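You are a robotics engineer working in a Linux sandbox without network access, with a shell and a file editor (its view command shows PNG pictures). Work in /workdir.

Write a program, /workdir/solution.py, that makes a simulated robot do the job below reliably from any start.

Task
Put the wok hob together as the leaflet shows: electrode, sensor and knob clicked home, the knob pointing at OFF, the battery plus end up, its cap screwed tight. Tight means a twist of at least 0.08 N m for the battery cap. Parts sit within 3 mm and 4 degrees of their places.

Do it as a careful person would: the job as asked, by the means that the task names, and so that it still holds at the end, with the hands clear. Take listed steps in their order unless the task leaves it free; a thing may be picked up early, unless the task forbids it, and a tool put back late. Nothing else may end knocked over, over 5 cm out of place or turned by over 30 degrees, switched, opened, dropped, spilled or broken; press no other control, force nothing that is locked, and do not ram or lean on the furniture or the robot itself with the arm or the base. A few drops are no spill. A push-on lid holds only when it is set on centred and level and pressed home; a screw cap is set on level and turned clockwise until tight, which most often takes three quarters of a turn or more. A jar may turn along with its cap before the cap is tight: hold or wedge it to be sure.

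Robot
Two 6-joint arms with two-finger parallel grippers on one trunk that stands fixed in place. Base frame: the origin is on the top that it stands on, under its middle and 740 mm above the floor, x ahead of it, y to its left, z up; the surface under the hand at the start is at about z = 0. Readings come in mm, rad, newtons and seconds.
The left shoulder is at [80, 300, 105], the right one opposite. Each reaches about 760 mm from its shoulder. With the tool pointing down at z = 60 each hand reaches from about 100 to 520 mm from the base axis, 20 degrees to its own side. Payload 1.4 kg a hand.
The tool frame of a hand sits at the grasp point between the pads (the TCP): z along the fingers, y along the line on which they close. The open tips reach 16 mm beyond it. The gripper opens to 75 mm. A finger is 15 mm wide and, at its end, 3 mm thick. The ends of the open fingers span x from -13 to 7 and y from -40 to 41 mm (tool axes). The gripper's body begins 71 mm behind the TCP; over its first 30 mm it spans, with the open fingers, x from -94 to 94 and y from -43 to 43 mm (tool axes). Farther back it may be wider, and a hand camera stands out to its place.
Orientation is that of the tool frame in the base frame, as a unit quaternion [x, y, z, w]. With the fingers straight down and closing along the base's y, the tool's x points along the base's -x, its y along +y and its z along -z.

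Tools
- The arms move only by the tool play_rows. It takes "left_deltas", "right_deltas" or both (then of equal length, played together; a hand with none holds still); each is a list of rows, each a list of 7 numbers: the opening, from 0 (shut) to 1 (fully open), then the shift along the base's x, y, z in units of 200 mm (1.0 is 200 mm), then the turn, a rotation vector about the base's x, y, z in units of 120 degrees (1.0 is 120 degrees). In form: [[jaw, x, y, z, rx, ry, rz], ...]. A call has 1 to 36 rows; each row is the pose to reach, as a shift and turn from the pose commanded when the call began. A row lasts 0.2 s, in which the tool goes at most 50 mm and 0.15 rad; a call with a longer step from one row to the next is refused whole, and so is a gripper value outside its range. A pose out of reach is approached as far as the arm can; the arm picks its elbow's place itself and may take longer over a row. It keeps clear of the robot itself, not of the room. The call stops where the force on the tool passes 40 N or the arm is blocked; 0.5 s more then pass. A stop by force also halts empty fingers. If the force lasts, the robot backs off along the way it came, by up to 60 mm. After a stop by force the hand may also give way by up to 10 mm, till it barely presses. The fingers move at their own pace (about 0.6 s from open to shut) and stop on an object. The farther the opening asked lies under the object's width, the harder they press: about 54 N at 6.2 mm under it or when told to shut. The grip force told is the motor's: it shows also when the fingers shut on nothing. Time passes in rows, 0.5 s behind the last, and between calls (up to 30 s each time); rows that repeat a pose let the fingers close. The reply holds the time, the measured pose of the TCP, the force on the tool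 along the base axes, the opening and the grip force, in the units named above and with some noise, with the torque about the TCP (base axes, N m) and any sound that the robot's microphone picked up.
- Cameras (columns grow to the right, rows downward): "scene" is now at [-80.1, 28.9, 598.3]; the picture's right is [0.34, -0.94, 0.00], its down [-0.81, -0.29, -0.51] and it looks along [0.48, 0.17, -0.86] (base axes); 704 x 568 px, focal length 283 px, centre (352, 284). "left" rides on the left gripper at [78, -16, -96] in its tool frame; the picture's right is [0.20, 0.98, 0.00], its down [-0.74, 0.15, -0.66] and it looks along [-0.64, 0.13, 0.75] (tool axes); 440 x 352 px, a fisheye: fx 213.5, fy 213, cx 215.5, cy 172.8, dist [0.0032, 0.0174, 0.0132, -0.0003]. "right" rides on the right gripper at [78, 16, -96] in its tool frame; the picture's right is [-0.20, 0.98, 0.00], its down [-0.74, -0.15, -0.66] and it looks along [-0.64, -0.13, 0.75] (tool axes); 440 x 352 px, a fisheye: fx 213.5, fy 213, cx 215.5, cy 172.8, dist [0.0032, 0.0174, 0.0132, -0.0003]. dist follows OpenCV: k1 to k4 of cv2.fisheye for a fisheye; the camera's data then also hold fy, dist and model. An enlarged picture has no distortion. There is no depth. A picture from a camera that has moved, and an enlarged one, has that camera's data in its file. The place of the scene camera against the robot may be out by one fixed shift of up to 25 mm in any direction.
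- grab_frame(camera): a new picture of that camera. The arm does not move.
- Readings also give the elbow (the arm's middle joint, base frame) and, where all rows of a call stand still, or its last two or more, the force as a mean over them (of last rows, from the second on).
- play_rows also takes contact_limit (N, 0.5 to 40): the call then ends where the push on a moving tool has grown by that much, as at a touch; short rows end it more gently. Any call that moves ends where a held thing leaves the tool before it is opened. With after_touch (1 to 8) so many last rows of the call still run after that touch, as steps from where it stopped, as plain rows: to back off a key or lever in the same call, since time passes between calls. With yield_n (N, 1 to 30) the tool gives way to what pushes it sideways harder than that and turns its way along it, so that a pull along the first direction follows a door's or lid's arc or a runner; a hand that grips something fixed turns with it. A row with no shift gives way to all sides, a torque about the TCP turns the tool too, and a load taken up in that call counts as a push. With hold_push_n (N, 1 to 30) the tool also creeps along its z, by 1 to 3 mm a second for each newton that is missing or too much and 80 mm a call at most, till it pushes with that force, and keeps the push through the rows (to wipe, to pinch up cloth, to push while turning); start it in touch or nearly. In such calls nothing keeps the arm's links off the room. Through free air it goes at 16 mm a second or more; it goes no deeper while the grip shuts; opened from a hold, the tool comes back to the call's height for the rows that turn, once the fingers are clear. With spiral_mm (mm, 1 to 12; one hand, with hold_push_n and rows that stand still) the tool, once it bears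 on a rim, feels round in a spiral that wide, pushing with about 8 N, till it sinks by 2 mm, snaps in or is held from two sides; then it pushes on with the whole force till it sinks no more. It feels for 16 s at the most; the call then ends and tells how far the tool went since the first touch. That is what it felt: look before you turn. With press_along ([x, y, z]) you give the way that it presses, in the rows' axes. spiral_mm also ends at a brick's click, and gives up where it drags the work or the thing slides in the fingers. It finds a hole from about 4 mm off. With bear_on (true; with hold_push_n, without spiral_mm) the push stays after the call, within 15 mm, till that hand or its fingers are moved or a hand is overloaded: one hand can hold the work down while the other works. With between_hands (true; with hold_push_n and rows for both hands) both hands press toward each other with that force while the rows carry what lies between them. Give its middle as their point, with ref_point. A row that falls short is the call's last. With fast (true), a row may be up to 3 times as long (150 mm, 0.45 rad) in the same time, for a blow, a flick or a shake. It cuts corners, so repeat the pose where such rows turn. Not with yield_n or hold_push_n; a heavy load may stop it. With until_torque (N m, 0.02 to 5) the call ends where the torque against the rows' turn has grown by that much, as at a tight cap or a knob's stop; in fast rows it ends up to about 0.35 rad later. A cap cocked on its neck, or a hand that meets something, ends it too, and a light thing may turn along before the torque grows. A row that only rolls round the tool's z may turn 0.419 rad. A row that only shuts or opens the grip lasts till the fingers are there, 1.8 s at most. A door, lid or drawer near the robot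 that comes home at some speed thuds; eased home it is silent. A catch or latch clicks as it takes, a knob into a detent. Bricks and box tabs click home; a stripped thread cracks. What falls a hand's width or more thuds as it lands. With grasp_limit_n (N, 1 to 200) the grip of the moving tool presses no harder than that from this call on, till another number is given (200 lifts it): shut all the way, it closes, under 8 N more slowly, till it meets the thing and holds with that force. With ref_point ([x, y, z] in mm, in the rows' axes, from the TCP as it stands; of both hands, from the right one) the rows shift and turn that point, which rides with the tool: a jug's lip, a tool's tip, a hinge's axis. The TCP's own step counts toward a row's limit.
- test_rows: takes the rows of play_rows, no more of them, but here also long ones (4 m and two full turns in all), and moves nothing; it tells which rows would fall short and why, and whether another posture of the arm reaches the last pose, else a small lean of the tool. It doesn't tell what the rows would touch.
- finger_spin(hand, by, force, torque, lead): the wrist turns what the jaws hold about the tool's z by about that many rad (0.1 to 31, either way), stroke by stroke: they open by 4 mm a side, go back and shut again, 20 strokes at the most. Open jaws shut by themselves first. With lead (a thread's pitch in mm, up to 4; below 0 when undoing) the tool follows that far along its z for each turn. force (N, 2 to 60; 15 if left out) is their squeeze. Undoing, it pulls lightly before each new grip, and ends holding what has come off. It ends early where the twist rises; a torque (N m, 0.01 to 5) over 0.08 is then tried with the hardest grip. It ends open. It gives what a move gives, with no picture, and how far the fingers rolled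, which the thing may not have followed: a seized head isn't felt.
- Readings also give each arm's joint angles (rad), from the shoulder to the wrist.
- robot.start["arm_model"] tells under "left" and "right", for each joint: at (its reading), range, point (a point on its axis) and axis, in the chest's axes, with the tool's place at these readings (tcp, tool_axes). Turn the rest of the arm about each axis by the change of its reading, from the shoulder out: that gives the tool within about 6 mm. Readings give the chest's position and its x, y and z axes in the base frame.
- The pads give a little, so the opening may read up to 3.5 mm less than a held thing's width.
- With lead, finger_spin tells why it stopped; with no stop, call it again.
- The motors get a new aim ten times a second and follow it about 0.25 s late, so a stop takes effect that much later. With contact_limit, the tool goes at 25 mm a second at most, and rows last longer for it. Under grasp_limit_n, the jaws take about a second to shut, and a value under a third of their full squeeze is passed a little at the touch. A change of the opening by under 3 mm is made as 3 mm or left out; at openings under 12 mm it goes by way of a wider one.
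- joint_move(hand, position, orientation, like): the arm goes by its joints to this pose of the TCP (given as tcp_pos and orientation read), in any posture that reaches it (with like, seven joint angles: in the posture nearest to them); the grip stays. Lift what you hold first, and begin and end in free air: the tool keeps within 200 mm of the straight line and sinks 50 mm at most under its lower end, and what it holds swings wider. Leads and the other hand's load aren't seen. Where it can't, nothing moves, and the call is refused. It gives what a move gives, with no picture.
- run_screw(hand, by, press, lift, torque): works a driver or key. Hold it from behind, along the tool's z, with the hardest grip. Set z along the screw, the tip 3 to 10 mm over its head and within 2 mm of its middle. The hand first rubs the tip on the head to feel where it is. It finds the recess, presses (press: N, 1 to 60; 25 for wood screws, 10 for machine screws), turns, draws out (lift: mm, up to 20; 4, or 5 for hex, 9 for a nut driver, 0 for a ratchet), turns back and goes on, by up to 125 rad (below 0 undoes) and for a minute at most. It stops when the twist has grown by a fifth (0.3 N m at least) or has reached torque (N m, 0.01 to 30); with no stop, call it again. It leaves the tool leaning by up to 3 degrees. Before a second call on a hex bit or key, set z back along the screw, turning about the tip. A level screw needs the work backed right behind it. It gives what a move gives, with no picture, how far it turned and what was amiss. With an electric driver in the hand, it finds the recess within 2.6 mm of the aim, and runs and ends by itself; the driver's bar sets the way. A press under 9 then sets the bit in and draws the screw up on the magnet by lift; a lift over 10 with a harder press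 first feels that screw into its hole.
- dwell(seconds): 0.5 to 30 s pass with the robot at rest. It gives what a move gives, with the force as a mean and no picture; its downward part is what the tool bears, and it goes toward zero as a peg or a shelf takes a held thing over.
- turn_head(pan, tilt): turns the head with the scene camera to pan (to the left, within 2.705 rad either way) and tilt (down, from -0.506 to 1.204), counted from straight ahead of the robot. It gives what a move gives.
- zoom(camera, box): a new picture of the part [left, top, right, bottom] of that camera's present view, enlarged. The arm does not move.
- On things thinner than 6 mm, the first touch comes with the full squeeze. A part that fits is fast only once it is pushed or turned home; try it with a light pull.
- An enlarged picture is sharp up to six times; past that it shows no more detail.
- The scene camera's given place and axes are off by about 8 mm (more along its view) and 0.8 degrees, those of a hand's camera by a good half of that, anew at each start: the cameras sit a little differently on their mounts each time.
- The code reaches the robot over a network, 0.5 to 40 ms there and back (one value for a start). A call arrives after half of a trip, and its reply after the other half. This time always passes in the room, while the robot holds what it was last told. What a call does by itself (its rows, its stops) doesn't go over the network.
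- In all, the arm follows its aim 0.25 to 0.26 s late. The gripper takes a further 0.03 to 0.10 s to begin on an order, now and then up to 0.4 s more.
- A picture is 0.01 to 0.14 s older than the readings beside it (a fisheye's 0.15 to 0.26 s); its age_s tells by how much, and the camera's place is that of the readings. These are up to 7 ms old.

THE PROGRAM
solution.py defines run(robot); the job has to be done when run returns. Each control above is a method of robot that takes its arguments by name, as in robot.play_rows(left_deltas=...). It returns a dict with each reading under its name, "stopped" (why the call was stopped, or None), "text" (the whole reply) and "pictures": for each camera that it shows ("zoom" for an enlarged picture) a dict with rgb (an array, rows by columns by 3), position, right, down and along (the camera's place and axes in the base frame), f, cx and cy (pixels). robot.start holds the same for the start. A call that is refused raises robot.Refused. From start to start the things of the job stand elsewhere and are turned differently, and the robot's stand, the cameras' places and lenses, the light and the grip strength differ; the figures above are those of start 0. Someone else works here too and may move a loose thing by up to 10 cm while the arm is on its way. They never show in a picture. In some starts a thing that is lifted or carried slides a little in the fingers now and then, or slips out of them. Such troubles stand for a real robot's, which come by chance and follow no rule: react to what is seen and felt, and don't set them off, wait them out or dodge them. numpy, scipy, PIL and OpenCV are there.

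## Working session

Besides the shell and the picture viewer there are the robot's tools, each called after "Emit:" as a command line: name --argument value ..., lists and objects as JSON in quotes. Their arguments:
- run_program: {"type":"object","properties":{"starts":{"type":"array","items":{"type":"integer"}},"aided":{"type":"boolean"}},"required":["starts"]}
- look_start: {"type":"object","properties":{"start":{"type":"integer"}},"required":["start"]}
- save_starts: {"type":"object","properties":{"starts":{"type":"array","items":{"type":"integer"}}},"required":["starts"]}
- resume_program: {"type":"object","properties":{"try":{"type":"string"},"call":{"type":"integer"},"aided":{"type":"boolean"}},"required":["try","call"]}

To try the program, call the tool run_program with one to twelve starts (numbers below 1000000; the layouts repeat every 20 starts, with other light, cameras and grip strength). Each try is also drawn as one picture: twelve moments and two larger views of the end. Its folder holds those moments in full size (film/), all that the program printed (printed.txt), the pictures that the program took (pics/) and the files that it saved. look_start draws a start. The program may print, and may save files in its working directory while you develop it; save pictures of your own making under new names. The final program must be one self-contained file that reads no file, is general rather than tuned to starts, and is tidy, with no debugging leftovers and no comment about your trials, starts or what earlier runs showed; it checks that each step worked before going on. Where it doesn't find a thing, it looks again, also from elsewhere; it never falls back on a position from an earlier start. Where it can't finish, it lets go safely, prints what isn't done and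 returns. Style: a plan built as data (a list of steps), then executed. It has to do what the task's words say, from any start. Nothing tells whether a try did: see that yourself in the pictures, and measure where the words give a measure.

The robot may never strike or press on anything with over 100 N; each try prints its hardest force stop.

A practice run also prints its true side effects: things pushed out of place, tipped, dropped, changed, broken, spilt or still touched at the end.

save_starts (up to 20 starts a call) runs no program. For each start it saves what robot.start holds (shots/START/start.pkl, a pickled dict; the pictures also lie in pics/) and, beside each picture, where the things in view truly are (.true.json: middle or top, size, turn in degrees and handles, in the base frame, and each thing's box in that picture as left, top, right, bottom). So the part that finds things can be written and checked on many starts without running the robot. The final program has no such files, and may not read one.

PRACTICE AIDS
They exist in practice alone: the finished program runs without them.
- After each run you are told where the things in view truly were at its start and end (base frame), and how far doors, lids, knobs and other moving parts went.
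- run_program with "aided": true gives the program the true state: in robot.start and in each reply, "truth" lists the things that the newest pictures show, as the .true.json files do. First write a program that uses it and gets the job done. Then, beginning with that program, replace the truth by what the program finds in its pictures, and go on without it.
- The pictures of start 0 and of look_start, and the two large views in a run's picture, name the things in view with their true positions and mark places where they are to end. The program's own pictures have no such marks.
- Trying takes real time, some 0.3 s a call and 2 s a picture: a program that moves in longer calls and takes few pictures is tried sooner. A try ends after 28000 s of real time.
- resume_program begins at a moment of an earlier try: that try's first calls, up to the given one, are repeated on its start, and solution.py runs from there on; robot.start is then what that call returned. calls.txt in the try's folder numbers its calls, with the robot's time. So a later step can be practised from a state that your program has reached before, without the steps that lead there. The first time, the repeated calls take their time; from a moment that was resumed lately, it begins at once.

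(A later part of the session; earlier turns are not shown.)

```bash
cd /workdir; cat src/h_plan.py src/j_main.py src/y_dev.py
```

```text
# ---------------------------------------------------------------- choosing arm, hold and stopovers

LIFT = 30.0         # how far over a thing the hand arrives and leaves
STOPOVER_COST = 6.0


@dataclass
class Carry:
    """One arm takes a part with one hold and brings it from the pose source to the pose target."""
    arm: Arm
    hold: np.ndarray
    grip: Grip
    source: np.ndarray
    target: np.ndarray
    final: bool


def raised(tools, by):
    """Tool poses drawn back the way, nearest to upward, in which open fingers leave what lies between them."""
    tools = tools.copy()
    tools[..., :3, 3] += by * unit(Z - tools[..., 2:3, 1] * tools[..., :3, 1])
    return tools


def squared(part, in_hand):
    """The part's pose in the hand once the pads have centred it and turned it square to themselves."""
    hold = inv(in_hand)
    regular = part.spins[:, None] @ np.array([h for h, *_ in part.regular_holds])
    nearest = regular.reshape(-1, 4, 4)[norm((regular - hold)[..., :3, :] * [20, 40, 20, 1], axis=(-1, -2)).argmin()]
    across = nearest[:3, 1] if abs(nearest[2, 1]) > 0.5 else unit(hold[:3, 1] * [1, 1, 0])
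    pad = apply(hold, PAD)
    pad += across * (across @ (apply(nearest, PAD) - pad))
    return inv(pose(rot(swing(hold[:3, 1], across)) @ hold[:3, :3], pad) @ pose(p=-PAD))


class Stop:
    """A pose of a part, with what it costs an arm to take it or leave it there with each of its holds."""

    def __init__(self, cell, part, T, rise=LIFT, effort=0.0, slant=95):
        self.cell, self.part, self.T, self.rise = cell, part, T, rise
        self.arms = list(cell.arms.values())
        self.tools = T @ part.spins @ part.holds[:, None]
        self.table = np.full((2,) + self.tools.shape[:2], np.inf)
        self.checked = np.zeros(self.table.shape, bool)
        for arm, table in zip(self.arms, self.table):
            bulges = [(-94, 45, -66), (-94, -45, -66), (-90, 0, -53), *apply(arm.told_mount, CAMERA_CASE.corners)]
            heights = place(self.tools, bulges + [(5, 0, 15.7), (-6.5, 0, 15.7)])[..., 2]
            fit = (heights[..., :-2].min(-1) > 4) & (heights[..., -2:].min(-1) > 0.5)
            fit &= self.tools[..., 2, 2] < -np.cos(slant * DEG)
            tools = self.tools[fit]
            q = arm.joints(tools)
            slack = np.minimum(arm.slack(q), arm.slack(arm.joints(raised(tools, rise))) + 0.04)
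            lever = norm((tools[:, :3, 3] - arm.frames(q)[3][:, :3, 3])[:, :2], axis=1)
            cost = 0.1 / np.maximum(slack, 0.01) + 0.15 * q[:, 5] ** 2 + (0.2 + effort) * (lever / 100) ** 2
            table[fit] = np.where(slack > 0.06, cost + 2 * cell.setbacks_near(tools), np.inf)
        self.reachable = np.isfinite(self.table)

    @property
    def costs(self):
        return self.table.min(2)

    def confirm(self, hand, hold, onward):
        """Tells whether the hold's best entry has been checked for collisions; if not, checks the most promising ones."""
        if self.checked[hand, hold, self.table[hand, hold].argmin()]:
            return True
        arm, table = self.arms[hand], self.table[hand]
        grip = self.part.hold_grips[hold]
        alike = np.array([g is grip for g in self.part.hold_grips])[:, None]
        promise = np.where(alike & ~self.checked[hand], table + onward[hand][:, None], np.inf)
        promise[hold, table[hold].argmin()] = 0
        entries = np.unravel_index(np.argsort(promise, None)[:min(40, np.isfinite(promise).sum())], table.shape)
        self.checked[hand][entries] = True
        ease = self.ease(arm, self.tools[entries], grip, 0)
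        table[entries] += np.where(ease.min(0) > 0, 1.5 * (np.maximum(1 - ease, 0) ** 2).sum(0), np.inf)
        return False

    def ease(self, arm, tools, grip, hopeless):
        """The room, at these poses and on the way out, for fingertips, hand and arm: 0 is just enough, 1 is ample."""
        cell, part, opening = self.cell, self.part, grip.width + grip.spare
        points = arm.hand_points(opening, True)
        tips = points[:, 2] > -15
        own, others = [(part.solids, self.T)], cell.things([part]) + cell.feet() + [(KEEP_CLEAR, WORLD)]
        ease = np.ones((3, len(tools)))
        for rise in (0, 6, 14, self.rise):
            left = np.flatnonzero(ease.min(0) > hopeless)
            if not len(left):
                break
            at = raised(tools[left], rise)
            ends = place(at, points[tips])
            rooms = [(np.min([distance(others, ends, 3) - 0.6, distance(own, ends, 3), 2 * ends[..., 2] - 1], (0, 2))) / 2]
            if rise in (0, self.rise):
                hand, body = cell.room(arm, arm.joints(at), points[~tips], own + others, 12, opening, PARKED)
                rooms += [(hand - 4) / 8, (body - 5) / 15]
            ease[:len(rooms), left] = np.minimum(ease[:len(rooms), left], np.nan_to_num(rooms, nan=-9))
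        return ease

    def squeeze_in(self):
        """For a part in a tight spot: the roomiest of holds that are a little askew, with the fingers barely open."""
        random, found = np.random.default_rng(len(self.cell.setbacks)), []
        limits = np.r_[3.5, 2.5, 1, np.array([8, 6, 12]) * DEG]
        for (hand, arm), grip in itertools.product(enumerate(self.arms), self.part.grips):
            tools = self.tools[self.reachable[hand] & np.array([g is grip for g in self.part.hold_grips])[:, None]]
            if not len(tools):
                continue
            grip = replace(grip, spare=6)
            tools, askew = random.choice(tools, 300), np.zeros((300, 6))
            for stride in (0.5, 0.5, 0.3, 0.2, 0.1):
                askew = np.clip(askew + stride * random.normal(size=askew.shape), -1, 1)
                tried = tools @ pose(p=PAD) @ np.array([nudge(v * limits) for v in askew]) @ pose(p=-PAD)
                merit = self.ease(arm, tried, grip, -2).min(0) - 0.1 * (askew ** 2).sum(1)
                merit -= 0.1 * np.minimum(self.cell.setbacks_near(tried), 3)
                merit[np.minimum(*(arm.slack(arm.joints(raised(tried, by))) for by in (0, self.rise))) < 0.03] = -9
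                best = np.tile(np.argsort(-merit)[:15], 8)
                top, tool, tools, askew = merit[best[0]], tried[best[0]], tools[best], askew[best]
            note('squeeze', arm.hand, grip.width, top, askew[0])  # dev
            if top > -0.6:
                found.append((hand, (inv(self.T) @ tool, grip, 4 + grip.cost - 6 * top)))
        return found


def free_spots(cell, part):
    """Places to put a part down for a while, with room all round: on the table, the board and the hob's case."""
    spots = [(x, y, 0) for x in (-200, -235) for y in range(-400, 401, 25)]
    spots += [(x, y, 12) for x in range(-125, 51, 25) for y in range(-350, 351, 25)] + [apply(cell.hob, (-105, 0, 72))]
    spots = np.array(spots, float)
    ring = np.array([T[:3, 0] for T in turns(12)]) * (part.reach + 8)
    things = cell.things([part]) + [(KEEP_CLEAR, WORLD)] + cell.feet()
    under = spots[:, None] + ring - Z
    borne = (np.minimum(distance(cell.fixtures(), under, 5), under[..., 2]) < 0).all(1)
    room = np.zeros(len(spots))
    free = borne
    for extra in range(-int(part.reach), 50, 6):
        around = spots[:, None] + np.array([T[:3, 0] for T in turns(36)]) * (part.reach + extra)
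        free = free & (np.minimum(distance(things, around + 7 * Z, 6), distance(things, around + 18 * Z, 6)) > 4).all(1)
        room[free] = extra
    kept = []
    for i in np.argsort(np.abs(spots[:, 1] - cell.middle_line) / 100 - room):
        if room[i] > 8 and all(norm(spots[i] - other) > 110 for other in kept):
            kept.append(spots[i])
    return kept


def cheapest_carry(part, stops):
    """The first carry of the cheapest way from stops[0] to stops[1], by way of any of the others, and its cost."""
    tolls = [np.inf, np.inf] + [STOPOVER_COST + sum(norm(stop.T[:3, 3] - end.T[:3, 3]) for end in stops[:2]) / 300
                                for stop in stops[2:]]
    while True:
        costs = np.array([stop.costs for stop in stops])
        # onward[k]: the cost of finishing from each hold with at most k stopovers; hence[k]: the same from each stop.
        onward, hence = [costs[1] + part.hold_costs], []
        for _ in range(3 if len(stops) > 2 else 0):
            hence.append((costs + onward[-1]).min((1, 2)) + tolls)
            onward.append(np.minimum(onward[0], (costs + hence[-1][:, None, None]).min(0) + part.hold_costs))
        total = (costs[0] + onward[-1]).min()
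        if not np.isfinite(total):
            return None, total
        here, legs, sure = 0, [], True
        for k in reversed(range(len(onward))):
            hand, hold = np.unravel_index((costs[here] + onward[k]).argmin(), onward[k].shape)
            there = 1 if onward[0][hand, hold] <= onward[k][hand, hold] else (costs[:, hand, hold] + hence[k - 1]).argmin()
            sure &= stops[here].confirm(hand, hold, onward[k]) & stops[there].confirm(hand, hold, costs[here] + part.hold_costs)
            legs.append((hand, hold, there))
            here = there
            if there == 1:
                break
        if sure:
            hand, hold, there = legs[0]
            source, target = (s.T @ part.spins[s.table[hand, hold].argmin()] for s in (stops[0], stops[there]))
            note(part.name, 'cost', total, [('LR'[a], round(np.arctan2(-part.holds[h][2, 0], -part.holds[h][2, 2]) / DEG), part.hold_grips[h].width, round(float(part.hold_costs[h]), 1), stops[t].T[:3, 3].round().tolist() if t > 1 else '') for a, h, t in legs])  # dev
            return Carry(stops[0].arms[hand], part.holds[hold], part.hold_grips[hold], source, target, there == 1), total


def stopovers(cell, part):
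    stops = []
    for spot, tilt in itertools.product(free_spots(cell, part), part.rests):
        may_roll_off = tilt == 90 and spot[2] > 50
        if (tilt == part.rests[0] or part.T[2, 2] < np.cos((tilt - 40) * DEG)) and not may_roll_off:
            yaws = range(0, 360, 45) if tilt == 90 else range(0, 360 // part.symmetry, 30)
            stops += [Stop(cell, part, part.resting(spot, tilt * DEG, yaw * DEG)) for yaw in yaws]
    return stops


def carry_with(cell, part, holds, seat, to_seat):
    """The best carry with one of some special holds, each given with its hand; it ends at the seat only if to_seat."""
    part.set_holds([hold for _, hold in holds])
    stops, regular = [Stop(cell, part, part.T), Stop(cell, part, *seat)], len(part.regular_holds)
    stops[0].table[:], stops[0].checked[:] = np.inf, True
    for number, (hand, _) in enumerate(holds, regular):
        stops[0].table[hand, number, 0] = 0
    if not to_seat:
        stops[1].table[:, regular:] = np.inf
    return cheapest_carry(part, stops)[0] or cheapest_carry(part, stops + stopovers(cell, part))[0]


def plan_carry(cell, part, seat):
    """The next carry that brings a part toward its seat, which is given by the arguments of a Stop."""
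    part.set_holds()
    stops = [Stop(cell, part, part.T), Stop(cell, part, *seat)]
    carry, cost = cheapest_carry(part, stops)
    if cost > STOPOVER_COST + 6:
        carry, cost = cheapest_carry(part, stops + stopovers(cell, part))
    carry = carry or carry_with(cell, part, stops[0].squeeze_in(), seat, False)
    if carry is None:
        part.lose()
        raise Trouble(f'no hold brings the {part.name} to its seat')
    return carry


# ---------------------------------------------------------------- the plan

PLAN = [Step('electrode', WHITE_SOCKET, height=79, depth=9, rise=29, fixing='click'),
        Step('sensor', BRASS_SOCKET, height=79, depth=9, rise=29, fixing='click'),
        Step('burner head', BURNER, height=80, depth=12, rise=34),
        Step('flame ring', BURNER, height=98, depth=5, rise=42, on='burner head'),
        Step('ring cover', BURNER, height=105.5, depth=7, rise=35, on='flame ring'),
        Step('crown', BURNER, height=110, depth=10, rise=30, on='burner head'),
        Step('crown cover', BURNER, height=125, depth=7, rise=27, on='crown'),
        Step('collar', SPINDLE, height=72, depth=22, rise=42),
        Step('battery', WELL, height=42, depth=41, rise=60, drop=2),
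        Step('knob', SPINDLE, height=81.5, depth=13, rise=33, fixing='click'),
        Step('battery cap', WELL, height=72.4, depth=11, rise=42, fixing='screw'),
        Step('wok stand', BURNER, height=72, depth=6, rise=88)]
ATTEMPTS = 12


def attempt(cell, step):
    """Brings a step's part to its seat, or to a place from which it can be taken there."""
    part = cell.parts[step.part]
    part.seat = step.seat(cell)
    if part.T is None:
        search(cell, [part])
    if part.T is None:
        raise Trouble(f'the {part.name} is not to be found')
    if not step.is_done(cell):
        Handling(cell, step, plan_carry(cell, part, step.stop(cell))).run()
    part.seated = step.is_done(cell)


def assemble(cell):
    cell.raise_arms()
    cell.find_hob()
    for arm in cell.arms.values():
        cell.calibrate(arm)
        cell.park(arm)
    search(cell, list(cell.parts.values()), 4)
    work(cell)  # dev
def work(cell):  # dev
    attempts = Counter()
    while True:
        _LOG.setdefault('states', {})[len(_LOG['calls'])] = _state(cell); note('STATE')  # dev
        with suppress(Trouble):
            review(cell)
        step = next((step for step in PLAN if not cell.parts[step.part].seated), None)
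        if step is None or attempts[step.part] == ATTEMPTS:
            return
        attempts[step.part] += 1
        try:
            attempt(cell, step)
        except Trouble as trouble:
            note('TROUBLE', trouble)  # dev
            print(f'{step.part}: {trouble}')


def run(robot):
    cell = Cell(robot)
    try:
        assemble(cell)
    except Trouble as trouble:
        print(trouble)
    finally:  # dev
        _save()  # dev
    for arm in cell.arms.values():
        with suppress(Trouble):
            cell.park(arm)
    left = [step.part for step in PLAN if not cell.parts[step.part].seated]
    print('Not done: ' + ', '.join(left) if left else 'The hob is assembled.')
import time as _time, pickle as _pickle
_T0=_time.time(); _LOG=dict(calls=[],views=[],notes=[]); _CELL=[]
def note(*a):
    with np.printoptions(precision=2,suppress=True,linewidth=250):
        s=' '.join(f'{x:.2f}' if isinstance(x,(float,np.floating)) else str(x) for x in a)
    s=f"[{_time.time()-_T0:.0f}s c{len(_LOG['calls'])} v{len(_LOG['views'])}] "+s
    _LOG['notes'].append(s)
    if _CELL: open('notes.txt','a').write(s+'\n')
    else: print(s)
def _hook():
    call,look,init=Link.call,Cell.look,Cell.__init__
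    def call2(self,name,**kw):
        t=_time.time(); r=call(self,name,**kw)
        _LOG['calls'].append(dict(name=name,kw=kw,wall=_time.time()-t,r={k:v for k,v in r.items() if k!='pictures'}))
        if r.get('pictures'): self.lastpic=list(r['pictures'].values())[-1]
        if r.get('truth'): self.truth={**getattr(self,'truth',{}),**{t['name']:t for t in r['truth']}}
        extra=[l for l in r['text'].split('\n') if not l.startswith(('time','left_','right_','left joints','right joints','chest','head')) and 'times; it has' not in l and l!='taken' and 'stops so far' not in l and l.strip()]
        if extra or r.get('stopped'): note('   >',name,r.get('stopped'),extra)
        return r
    def look2(self,camera,*a,**kw):
        v=look(self,camera,*a,**kw)
        if v is not None:
            p=dict(self.link.lastpic); p['rgb']=cv2.imencode('.png',np.asarray(p['rgb']))[1]
            v.id=len(_LOG['views'])
            _LOG['views'].append(dict(pic=p,cam=camera,T=v.T.copy(),call=len(_LOG['calls']),tag=getattr(self,'tag',''),parts={k:None if x.T is None else x.T.copy() for k,x in self.parts.items()},
              arms={h:dict(q=x.q,tool=x.tool,opening=x.opening,errors=x.errors.copy(),stand=x.stand,mount=x.mount(),load=x.load and (x.load.name,x.load.in_hand.copy())) for h,x in self.arms.items()}))
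        return v
    def init2(self,robot):
        init(self,robot)
        if type(robot).__name__=='Robot': _CELL.append(self)
        _LOG['start']=robot.start; self.link.truth={t['name']:t for t in robot.start.get('truth') or []}
    Link.call,Cell.look,Cell.__init__=call2,look2,init2
_hook()
_NAMES={'spark electrode':'electrode','flame sensor':'sensor','burner head':'burner head','flame ring':'flame ring','ring cover':'ring cover','inner flame crown':'crown','inner flame cover':'crown cover','knob collar':'collar','hob battery':'battery','hob knob':'knob','battery cap':'battery cap','wok stand':'wok stand'}
def _true(name):
    tr=_CELL[0].link.truth if _CELL else {}
    k=[k for k,v in _NAMES.items() if v==name][0]
    if k not in tr: return None
    W=np.array([372,[t for t in _LOG['start']['truth'] if t['name']=='flame ring'][0]['centre'][1]+338,0.])
    return np.array(tr[k]['centre'])-W,tr[k]['yaw'],tr[k]['tilt'],tr[k]['foot_top_z']
def _save():
    if _CELL: _LOG['fixes']={h:a.fixes for h,a in _CELL[0].arms.items()}
    note('wall in calls',sum(c['wall'] for c in _LOG['calls']),'cpu',_time.process_time())
    _pickle.dump(_LOG,open('log.pkl','wb'))
def _state(c,**more):
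    return dict(arms={n:{k:_pickle.loads(_pickle.dumps(v)) for k,v in vars(a).items() if k in('errors','spread','stand','trim','bias','aim','jaw','told_mount')} for n,a in c.arms.items()},parts={n:(p.T,p.last_seen,p.seated) for n,p in c.parts.items()},scene=c.lenses['scene'].T,wood=c.wood,**more)
def _resume(robot,run,key='state',n=None):
    L=_pickle.load(open(f'/workdir/runs/{run}/log.pkl','rb')); S=L[key] if n is None else L[key][n]
    now=robot.start; robot.start=L['start']; c=Cell(robot)
    c.link.call('dwell',seconds=.5)
    for h,d in S['arms'].items(): vars(c.arms[h]).update(d)
    for k,(T,ih,se) in S['parts'].items(): p=c.parts[k]; p.T,p.last_seen,p.seated,p.fast=T,ih,se,se
    c.lenses['scene'].T=S['scene']; c.wood=S['wood']
    return c,S
```

```bash
cd /workdir; cat src/i_work.py; ls dev; cat dev/mk.sh dev/sub.py dev/lib.py dev/n.sh dev/calls.py
```

```text
# ---------------------------------------------------------------- taking a part and putting it in

TIGHT = 0.25    # N m: well over what the cap needs, so that the joints' friction can't pass for it


@dataclass
class Step:
    """One line of the leaflet: a part and its seat."""
    part: str
    place: tuple            # the seat's x and y on the hob
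    height: float           # of the part's foot when it is home
    depth: float            # how far it slides from its first touch till it is home
    rise: float             # how far over its seat it is brought in
    on: str = None          # the part that it sits on, if not on the hob itself
    fixing: str = None      # 'click' or 'screw', if it doesn't simply rest there
    drop: float = 0.0       # how much of its way it goes after the fingers have let go

    def seat(self, cell):
        T = cell.hob @ pose(p=(*self.place, self.height))
        if self.on and cell.parts[self.on].seated:
            T[:2, 3] += np.clip(cell.parts[self.on].centre[:2] - T[:2, 3], -1.2, 1.2)
        return T

    def stop(self, cell):
        """The seat as the arguments of a Stop."""
        return (moved(self.seat(cell), Z * self.drop), self.rise, 0.5 * (self.fixing == 'click'),
                10 if self.fixing == 'screw' else 95)

    def offset(self, cell, T):
        """How far the part at T is from its seat: sideways, upward, in tilt and in turn (mm and degrees)."""
        part, seat = cell.parts[self.part], self.seat(cell)
        shift = apply(T, part.middle) - apply(seat, part.middle)
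        turn = 0 if part.round else wrap(heading(T[:3, 0]) - heading(seat[:3, 0]), 2 * np.pi / part.symmetry)
        return np.array([norm(shift[:2]), shift[2], norm(swing(T[:3, 2], seat[:3, 2])) / DEG, turn / DEG])

    def is_in(self, cell):
        """Whether the part sticks in its seat, if not yet home."""
        return bool((np.abs(self.offset(cell, cell.parts[self.part].T)) < (2.5, 6, 6, 3)).all())

    def is_done(self, cell):
        part, limits = cell.parts[self.part], (2.4, 2.0 + self.drop / 4, 4.0 if self.fixing else 3.0, 3.0)
        return (part.T is not None and (part.fast or not self.fixing)
                and bool((np.abs(self.offset(cell, part.T)) < limits).all()))


class Handling:
    """One carry of a part, from taking hold of it to letting go."""

    def __init__(self, cell, step, carry):
        self.cell, self.step, self.part, self.carry, self.arm = cell, step, cell.parts[step.part], carry, carry.arm
        self.opening = carry.grip.width + carry.grip.spare
        self.origin = None      # the tool's pose where the part was taken, as long as the hand alone bears the part

    @property
    def felt(self):
        """The held part's pose by the arm's readings."""
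        return self.arm.tool @ self.part.in_hand

    def run(self):
        """Does the carry. However it goes, the hand ends open, above the part."""
        self.approach()
        self.cell.link.heard.clear()
        try:
            self.take()
            self.deliver()
        except Trouble:
            self.cell.setbacks.append(self.arm.tool)
            self.put_back()
            raise
        finally:
            self.release()

    def deliver(self):
        step, target = self.step, self.carry.target
        if not (step.fixing and step.is_in(self.cell)):
            self.lift()
            target = self.bring()
            if not self.carry.final:
                return self.lower(target)
            self.insert(target)
        if step.fixing:
            getattr(self, step.fixing)(target)

    # ------------------------------------------------------------ taking hold

    def approach(self):
        """Comes down over the part and measures where it is."""
        cell, arm, part, hold = self.cell, self.arm, self.part, self.carry.hold
        part.T = self.carry.source
        cell.park(cell.other(arm))
        cell.setbacks.append(part.T @ hold)
        cell.travel(arm, arm.joints(raised(part.T @ hold, LIFT)), self.opening)
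        lean = 1 if abs(part.T[2, 2]) > 0.999 else 4
        for _ in range(2 if self.carry.grip.spare < 8 else 1):
            cell.tag = 'pre'  # dev
            T = observe(cell, arm, part, [part.T], (1.5, 1.5, 0.2 + 0.3 * lean, lean, lean, 3))
            if T is None or norm(apply(T, part.middle) - part.centre) > 6:
                note('true', _true(part.name), part.centre)  # dev
                part.lose()
                raise Trouble(f'the {part.name} is not where it was')
            part.T = T
            note('true', _true(part.name), part.centre)  # dev
            arm.settle(raised(T @ hold, 14), within=(0.7, 2))
        cell.setbacks.pop()

    def take(self):
        arm, part = self.arm, self.part
        if norm(arm.settle(part.T @ self.carry.hold, within=(0.6, 0.8))) > 2.5:
            raise Trouble(f'the fingers do not get down around the {part.name}')
        arm.grip(0)
        part.in_hand, arm.load = squared(part, inv(arm.tool) @ part.T), part
        note('grip', arm.opening, arm.read('grasp_force'), arm.read('force'))  # dev
        self.check_grip()

    def check_grip(self):
        if not -min(4.5, self.carry.grip.width / 2) < self.arm.opening - self.carry.grip.width < 2.5:
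            raise Trouble(f'the {self.part.name} is not between the pads')

    def lift(self):
        self.origin, self.part.fast = self.arm.tool, False
        self.arm.steer(raised(self.origin, LIFT + 4), rest=2)
        self.watch()

    def watch(self, *also):
        """Measures how the part lies in the hand."""
        self.check_grip()
        self.cell.tag = 'held'  # dev
        tool = self.arm.tool @ pose(p=PAD)
        guesses = [tool @ pose(rot(Y * swivel * DEG)) @ inv(tool) @ self.felt for swivel in (0, -10, 10, -22, 22)]
        T = observe(self.cell, self.arm, self.part, guesses, (2, 2, 2, 4, 4, 4), also)
        if T is None:
            raise Trouble(f'the {self.part.name} is not seen in the hand')
        self.part.T, self.part.in_hand = T, inv(self.arm.tool) @ T
        note('true', _true(self.part.name), self.part.centre, np.arccos(T[2, 2]) / DEG)  # dev

    # ------------------------------------------------------------ carrying

    def facing(self, target):
        """The target, for a round part turned as the part is now."""
        if not self.part.round:
            return target
        return pose(rot(swing(self.felt[:3, 2], target[:3, 2])) @ self.felt[:3, :3], target[:3, 3])

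    def adapt(self):
        """Plans the carry anew if the part has slid in the fingers; tells whether it has."""
        hold, hand = inv(self.part.in_hand), list(self.cell.arms).index(self.arm.hand)
        slide = gap(self.carry.hold @ pose(p=PAD), hold @ pose(p=PAD))
        if norm(slide[:3]) < 3.5 and norm(slide[3:]) < 7 * DEG:
            return False
        note('SLID', slide[:3], slide[3:] / DEG)  # dev
        carry = carry_with(self.cell, self.part, [(hand, (hold, self.carry.grip, 0))], self.step.stop(self.cell), True)
        if carry is None:
            raise Trouble(f'the {self.part.name} has slid too far in the fingers')
        self.carry = carry
        return True

    def bring(self):
        """Carries the part over its target and lines it up there by eye; returns the target as it is lined up."""
        arm, part, looks = self.arm, self.part, 0
        for _ in range(8):
            looks = 0 if self.adapt() else looks
            final, target = self.carry.final, self.carry.target
            rise, hover = (self.step.rise, self.step.depth - self.step.drop + 3) if final else (LIFT, 5)
            if looks == 0:
                self.cell.travel(arm, arm.joints(moved(target, Z * rise) @ self.carry.hold))
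                self.check_grip()
                arm.settle(moved(target, Z * max(hover + 6, rise - 14)) @ self.carry.hold, within=(2, 3))
            else:
                target = self.facing(target)
                if looks > 1 and norm(gap(self.felt, target)[:2]) < 0.55:
                    return target
                arm.settle(moved(target, Z * hover), part.in_hand, (0.3, 1.5) if final else (2, 2))
                if looks > 3 or not final:
                    return target
            self.watch(apply(target, part.hull))
            looks += 1
        raise Trouble(f'the {part.name} keeps sliding in the fingers')

    def lower(self, target, mouth=np.inf):
        """Lets the part sink toward the target till something bears it; tells how far over the target that is."""
        goal = moved(target, Z * gap(target, self.felt)[2])
        while True:
            height = gap(target, self.felt)[2]
            goal = moved(goal, -Z * (1.5 if height > mouth - 3 else 3))
            self.arm.steer(goal @ inv(self.part.in_hand))
            miss = gap(self.felt, goal)
            note('  h', gap(target, goal)[2], gap(target, self.felt)[2], miss[:2], miss[3:] / DEG, self.arm.read('force'))  # dev
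            if miss[2] < -5 or height < -6:
                return gap(target, self.felt)[2]
            self.arm.correct(np.clip(miss, -1.5, 1.5) * [0.5, 0.5, 0, 0.25, 0.25, 0.25], goal[:3, 3])

    # ------------------------------------------------------------ seating

    def push(self, target, force):
        """Bears down on the part where it is; tells how far over the target it then is."""
        self.check_grip()
        here = moved(target, Z * (gap(target, self.felt)[2] - 1.5))
        self.arm.steer(here @ inv(self.part.in_hand), -force * Z, rest=2)
        note('  F', force, gap(target, self.felt) * [1, 1, 1, 57, 57, 57], self.arm.read('force'), self.arm.read('ft_torque'))  # dev
        return gap(target, self.felt)[2]

    def insert(self, target):
        """Slides the part into its seat, lining it up anew whenever it lands on the rim."""
        mouth = self.step.depth - self.step.drop
        for _ in range(6):
            height = self.lower(target, mouth)
            for force in (3, 6):
                if height > mouth - 3:
                    height = self.push(target, force)
            if height < mouth - 3:
                break
            self.watch(apply(target, self.part.hull))
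            height = gap(target, self.felt)[2]
            note('STALL', gap(target, self.felt)[:3])  # dev
            if height < mouth - 3:
                break
            self.arm.settle(moved(target, Z * (mouth + 3)), self.part.in_hand, (0.3, 1.5))
        else:
            raise Trouble(f'the {self.part.name} does not go into its seat')
        self.origin = None
        for force in (2, 4, 6, 8):
            if height > 1.0:
                height = self.push(target, force)

    def listen(self):
        """Whether the part is fast, going by the last sound: it snaps as it goes home and pops as it comes loose."""
        heard = self.cell.link.heard
        if heard and self.step.fixing == 'click':
            self.part.fast = heard[-1] != 'pop'
        heard.clear()
        return self.part.fast

    def click(self, target):
        """Presses harder and harder till the part snaps in. If it stays silent more than once, a light pull decides."""
        part = self.part
        part.fast, part.presses = False, part.presses + 1
        for force in range(9, 31 if part.presses == 1 else 37, 3):
            if not self.listen():
                self.push(target, force)
        if not self.listen() and part.presses > 1:
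            home = self.push(target, 2)
            part.fast = self.push(target, -4) < home + 2 < 5

    def free_turns(self, tool, target, stride):
        """The poses through which the tool can go on turning about the target's axis, a stride at a time."""
        tools = np.array([target @ pose(rot(Z * stride * i)) @ inv(target) @ tool for i in range(1, 17)])
        q = self.arm.joints(tools)
        free = self.arm.slack(q) > 0.05
        rooms = self.cell.room(self.arm, np.nan_to_num(q), self.arm.hand_points(60, False), opening=60)
        return list(tools[np.cumprod(free & (np.minimum(*rooms) > 3)) > 0])

    def turn(self, target, angle):
        """Turns the cap by up to an angle, stroke by stroke. Tells how far it went if it came tight, else None."""
        arm, part, stride, turned = self.arm, self.part, np.copysign(20 * DEG, angle), 0.0
        level = moved(target, 2 * Z)
        for _ in range(12):
            for tool in self.free_turns(self.facing(level) @ inv(part.in_hand), target, stride):
                twists, turned = [], turned + stride
                while len(twists) < 2 and all(twist > TIGHT for twist in twists):
                    tool[2, 3] = arm.tool[2, 3]
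                    arm.steer(moved(tool, turn=Z * stride / 8 * len(twists)), -2.5 * Z, rest=1, stride=25)
                    twists.append(arm.read('ft_torque')[2])
                note('  turn', turned / DEG, twists, gap(target, self.felt)[:3], arm.read('force'))  # dev
                if min(twists) > TIGHT:
                    return turned
                if abs(turned) >= abs(angle):
                    return None
            arm.steer(arm.tool)
            arm.grip(60)
            upright = pose(rot(swing(arm.tool[:3, 2], -Z)) @ arm.tool[:3, :3], apply(level, 14 * Z)) @ pose(p=-PAD)
            back = [upright] + self.free_turns(upright, target, -stride)
            for tool in back:
                arm.steer(tool, stride=25)
            arm.settle(back[-1], within=(0.8, 1.5))
            arm.grip(0)
            part.in_hand = inv(back[-1]) @ level
            self.check_grip()
        return None

    def screw(self, target):
        """Screws the cap tight; if it jams before it is down, backs it off and begins again."""
        for _ in range(3):
            turned = self.turn(target, -4 * 2 * np.pi)
            if turned is None:
                break
            self.arm.steer(self.arm.tool, rest=1)
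            self.part.in_hand = inv(self.arm.tool) @ self.facing(moved(target, Z))
            self.watch()
            note('SCREWED', turned / DEG, self.step.offset(self.cell, self.part.T))  # dev
            self.part.fast = abs(turned) > 3 * np.pi or self.step.offset(self.cell, self.part.T)[1] < 1.8
            if self.part.fast:
                return
            self.turn(target, 60 * DEG - turned)
        raise Trouble(f'the {self.part.name} does not come tight')

    # ------------------------------------------------------------ letting go

    def put_back(self):
        """Sets a part that the hand still bears down where it came from, or else right below the hand."""
        arm = self.arm
        if self.origin is None:
            return
        arm.grip(0)
        if arm.opening < 1.5:
            return
        with suppress(Trouble):
            arm.steer(raised(arm.tool, 15))
        with suppress(Trouble):
            self.cell.travel(arm, arm.joints(raised(self.origin, LIFT)))
        with suppress(Trouble):
            self.lower(moved(self.felt, -Z * apply(self.felt, self.part.hull)[:, 2].min()))

    def release(self):
        """Takes the push off the part, opens the fingers, leaves upward and looks where the part has come to rest."""
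        cell, arm, part = self.cell, self.arm, self.part
        with suppress(Trouble):
            if arm.load is not None:
                part.T = self.felt
                arm.steer(arm.tool, -Z * (1 + part.weight))
        tool, arm.load = arm.tool, None
        for move in (lambda: arm.steer(tool), lambda: arm.grip(max(self.opening, arm.opening + 4)),
                     lambda: arm.steer(raised(tool, LIFT / 2)), lambda: arm.steer(raised(tool, LIFT + 4), rest=1)):
            with suppress(Trouble):
                move()
        self.listen()
        cell.tag = 'put'  # dev
        near = norm(apply(self.carry.target, part.middle) - part.centre) < 30
        T = observe(cell, arm, part, [self.carry.target] * int(near) + [part.T], (1.5, 1.5, 1.5, 1.2, 1.2, 3))
        if T is None:
            part.lose()
        else:
            part.T = part.tidy(T)
        note('PUT', part.name, T is not None and self.step.offset(cell, T), _true(part.name))  # dev


a1.py
a3.py
armfit.py
bias.pkl
calls.py
cols.pkl
e1.py
e10.py
e11.py
e2.py
e3.py
e4.py
e5.py
e6.py
e7.py
e8.py
e9.py
hob.pkl
hobfit.py
kin0.py
lib.py
mk.sh
mont.py
n.sh
o1
o2
off.py
p1.py
p2.py
partfit.py
q1.py
q2.py
q3.py
q4.py
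q5.py
q6.py
sh.py
sh2.py
sub.py
t1.py
t10.py
t11.py
t12.py
t13.py
t14.py
t2.py
t3.py
t4.py
t5.py
t6.py
t7.py
t8.py
t9.py
#!/bin/bash
cat /workdir/src/[a-y]_*.py $1 > /workdir/solution.py
def sub(f,a,b,n=1):
    f='/workdir/src/'+f if '/' not in f else f
    s=open(f).read(); assert a in s,(f,a); open(f,'w').write(s.replace(a,b,n))
def between(f,a,b,new):
    f='/workdir/src/'+f if '/' not in f else f
    s=open(f).read(); i=s.index(a); j=s.index(b,i+1) if b else len(s); open(f,'w').write(s[:i]+new+s[j:])
import glob,os,pickle,time
for _f in sorted(glob.glob('/workdir/src/[a-y]_*.py')): exec(compile(open(_f).read(),_f,'exec'))
from mont import mont
np.set_printoptions(precision=2,suppress=True,linewidth=200)
def load(pat): return pickle.load(open(sorted(glob.glob(f'/workdir/runs/{pat}/log.pkl'))[-1],'rb'))
def overlay(view,things,up=1,crop=None,blockers=(),col=(0,255,0)):
    im=cv2.resize(view.rgb.astype(np.uint8),None,fx=up,fy=up,interpolation=cv2.INTER_CUBIC)
    C=inv(view.T); al=[(s,C@T) for s,T in list(things)+list(blockers)]
    for s,T in things:
        t=Trace(view,s,C@T,al,spacing=4)
        if not len(t.at): continue
        ok=t.support(C@T)
        for (u,v),o in zip((t.at+.5)*up-.5,ok):
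            u,v=int(round(u)),int(round(v)); im[v:v+1+(up>1),u:u+1+(up>1)]=col if o else (255,0,255)
    if crop is not None: im=im[int(crop[1]*up):int(crop[3]*up),int(crop[0]*up):int(crop[2]*up)]
    return im
def getview(L,i):
    d=L['views'][i]; p=dict(d['pic']); p['rgb']=cv2.imdecode(p['rgb'],1); v=View(p,d['cam']); v.T=d['T'].copy(); v.d=d; v.id=i; return v
def img(L,i): return cv2.imdecode(L['views'][i]['pic']['rgb'],1)
def upright(v,im=None):
    im=v.rgb.astype(np.uint8) if im is None else im
    c=v.T[:3,3]+150*v.rays(v.size/2); d=v.pixels(c+Z)-v.pixels(c); a=np.degrees(np.arctan2(d[0],-d[1])); h,w=im.shape[:2]
    return cv2.warpAffine(im,cv2.getRotationMatrix2D((w/2,h/2),a,1),(w,h))
def ortho(v,o,ex,ey,xr,yr,s=5,step=10):
    xs=np.arange(xr[0],xr[1],1/s); ys=np.arange(yr[1],yr[0],-1/s)
    P=o+xs[None,:,None]*ex+ys[:,None,None]*ey
    im=sample(v.rgb,v.pixels(P)); im=(255*(im/255)**.7).astype(np.uint8); g=im.copy()
    for x in range(int(np.ceil(xr[0]/step))*step,xr[1],step): cv2.line(g,(int((x-xr[0])*s),0),(int((x-xr[0])*s),9999),(0,255,255),1)
    for y in range(int(np.ceil(yr[0]/step))*step,yr[1],step): cv2.line(g,(0,int((yr[1]-y)*s)),(9999,int((yr[1]-y)*s)),(0,255,255),1)
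    im=cv2.addWeighted(im,.75,g,.25,0)
    for x in range(int(np.ceil(xr[0]/step))*step,xr[1],step): cv2.putText(im,str(x),(int((x-xr[0])*s)+1,10),0,.33,(255,255,0))
    for y in range(int(np.ceil(yr[0]/step))*step,yr[1],step): cv2.putText(im,str(y),(0,int((yr[1]-y)*s)-1),0,.33,(255,255,0))
    return im
_P={}
def parts():
    if not _P: _P.update({p.name:p for p in make_parts()})
    return _P
def show(L,ids,size=400,cols=4,gamma=.7,over=True,up=True):
    ims=[]
    for i in ids:
        v=getview(L,i); th=[]
        if 'fit' in v.d and over: v.T=v.d['fitT']; th=[(parts()[v.d['fit'][0]].solids,v.d['fit'][1]),(HOB,WORLD)]
        im=overlay(v,th); im=(255*(im/255)**gamma).astype(np.uint8)
        if v.camera!='scene' and up and v.bend is None: im=upright(v,im)
        if v.camera=='scene': im=im[:,68:636]
        im=cv2.resize(im,(size,size*im.shape[0]//im.shape[1]),interpolation=cv2.INTER_AREA); cv2.putText(im,str(i),(2,14),0,.5,(255,255,0)); ims.append(im)
    mont(ims,cols=cols)
class Fake: pass
def cell_at(L,i):
    """cell as it was at view i"""
    r=Fake(); r.start=L['start']; c=Cell(r); d=L['views'][i]
    c.link.reading=[x['r'] for x in L['calls'][:d['call']] if 'left_tcp_pos' in x['r']][-1]
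    for h,a in c.arms.items():
        a.errors,a.stand=d['arms'][h]['errors'],d['arms'][h]['stand']; a.trim=d['arms'][h]['tool']@inv(a.tool)
    st=[S for n,S in L.get('states',{}).items() if n<=d['call']]
    if st:
        S=st[-1]; c.wood=S['wood']; c.lenses['scene'].T=S['scene']
        for h,a in c.arms.items(): a.spread=S['arms'][h]['spread']
        for k,(T,ls,se) in S['parts'].items(): c.parts[k].seated=se
    for k,T in d['parts'].items(): c.parts[k].T=T
    return c
def view_at(L,c,i):
    v=getview(L,i); v.robot=[t for a in c.arms.values() for t in a.bulk()]; _LOG['views']=L['views']; return v
#!/bin/bash
# n.sh run from to : notes between call numbers
awk -v a=$2 -v b=$3 '{c=substr($2,2)+0; if(c>=a&&c<=b)print}' /workdir/runs/$1/notes.txt | sed -E 's/^\[[0-9]+s /[/; s/array//g; s/  +/ /g; s/\[ /[/g' | grep -v "None ..stops so far" | cut -c1-${4:-170}
from lib import *
import sys,lib
L=load(sys.argv[1]); name=sys.argv[4] if len(sys.argv)>4 else ''
for i in range(int(sys.argv[2])-1,int(sys.argv[3])):
    c=L['calls'][i]
    if c['name']!='play_rows': continue
    h=[k for k in c['kw']][0].split('_')[0]; r=c['r']; rows=np.array(c['kw'][h+'_deltas'])
    t=[t for t in r.get('truth') or [] if lib._NAMES.get(t['name'])==name]
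    print(i+1,h[0],len(rows),(rows[-1]*[75,200,200,200,120,120,120]).round().astype(int).tolist(),r[h+'_tcp_pos'],r[h+'_force'],r[h+'_opening'],t and (t[0]['centre'],t[0]['tilt']),r['stopped'] or '')
```

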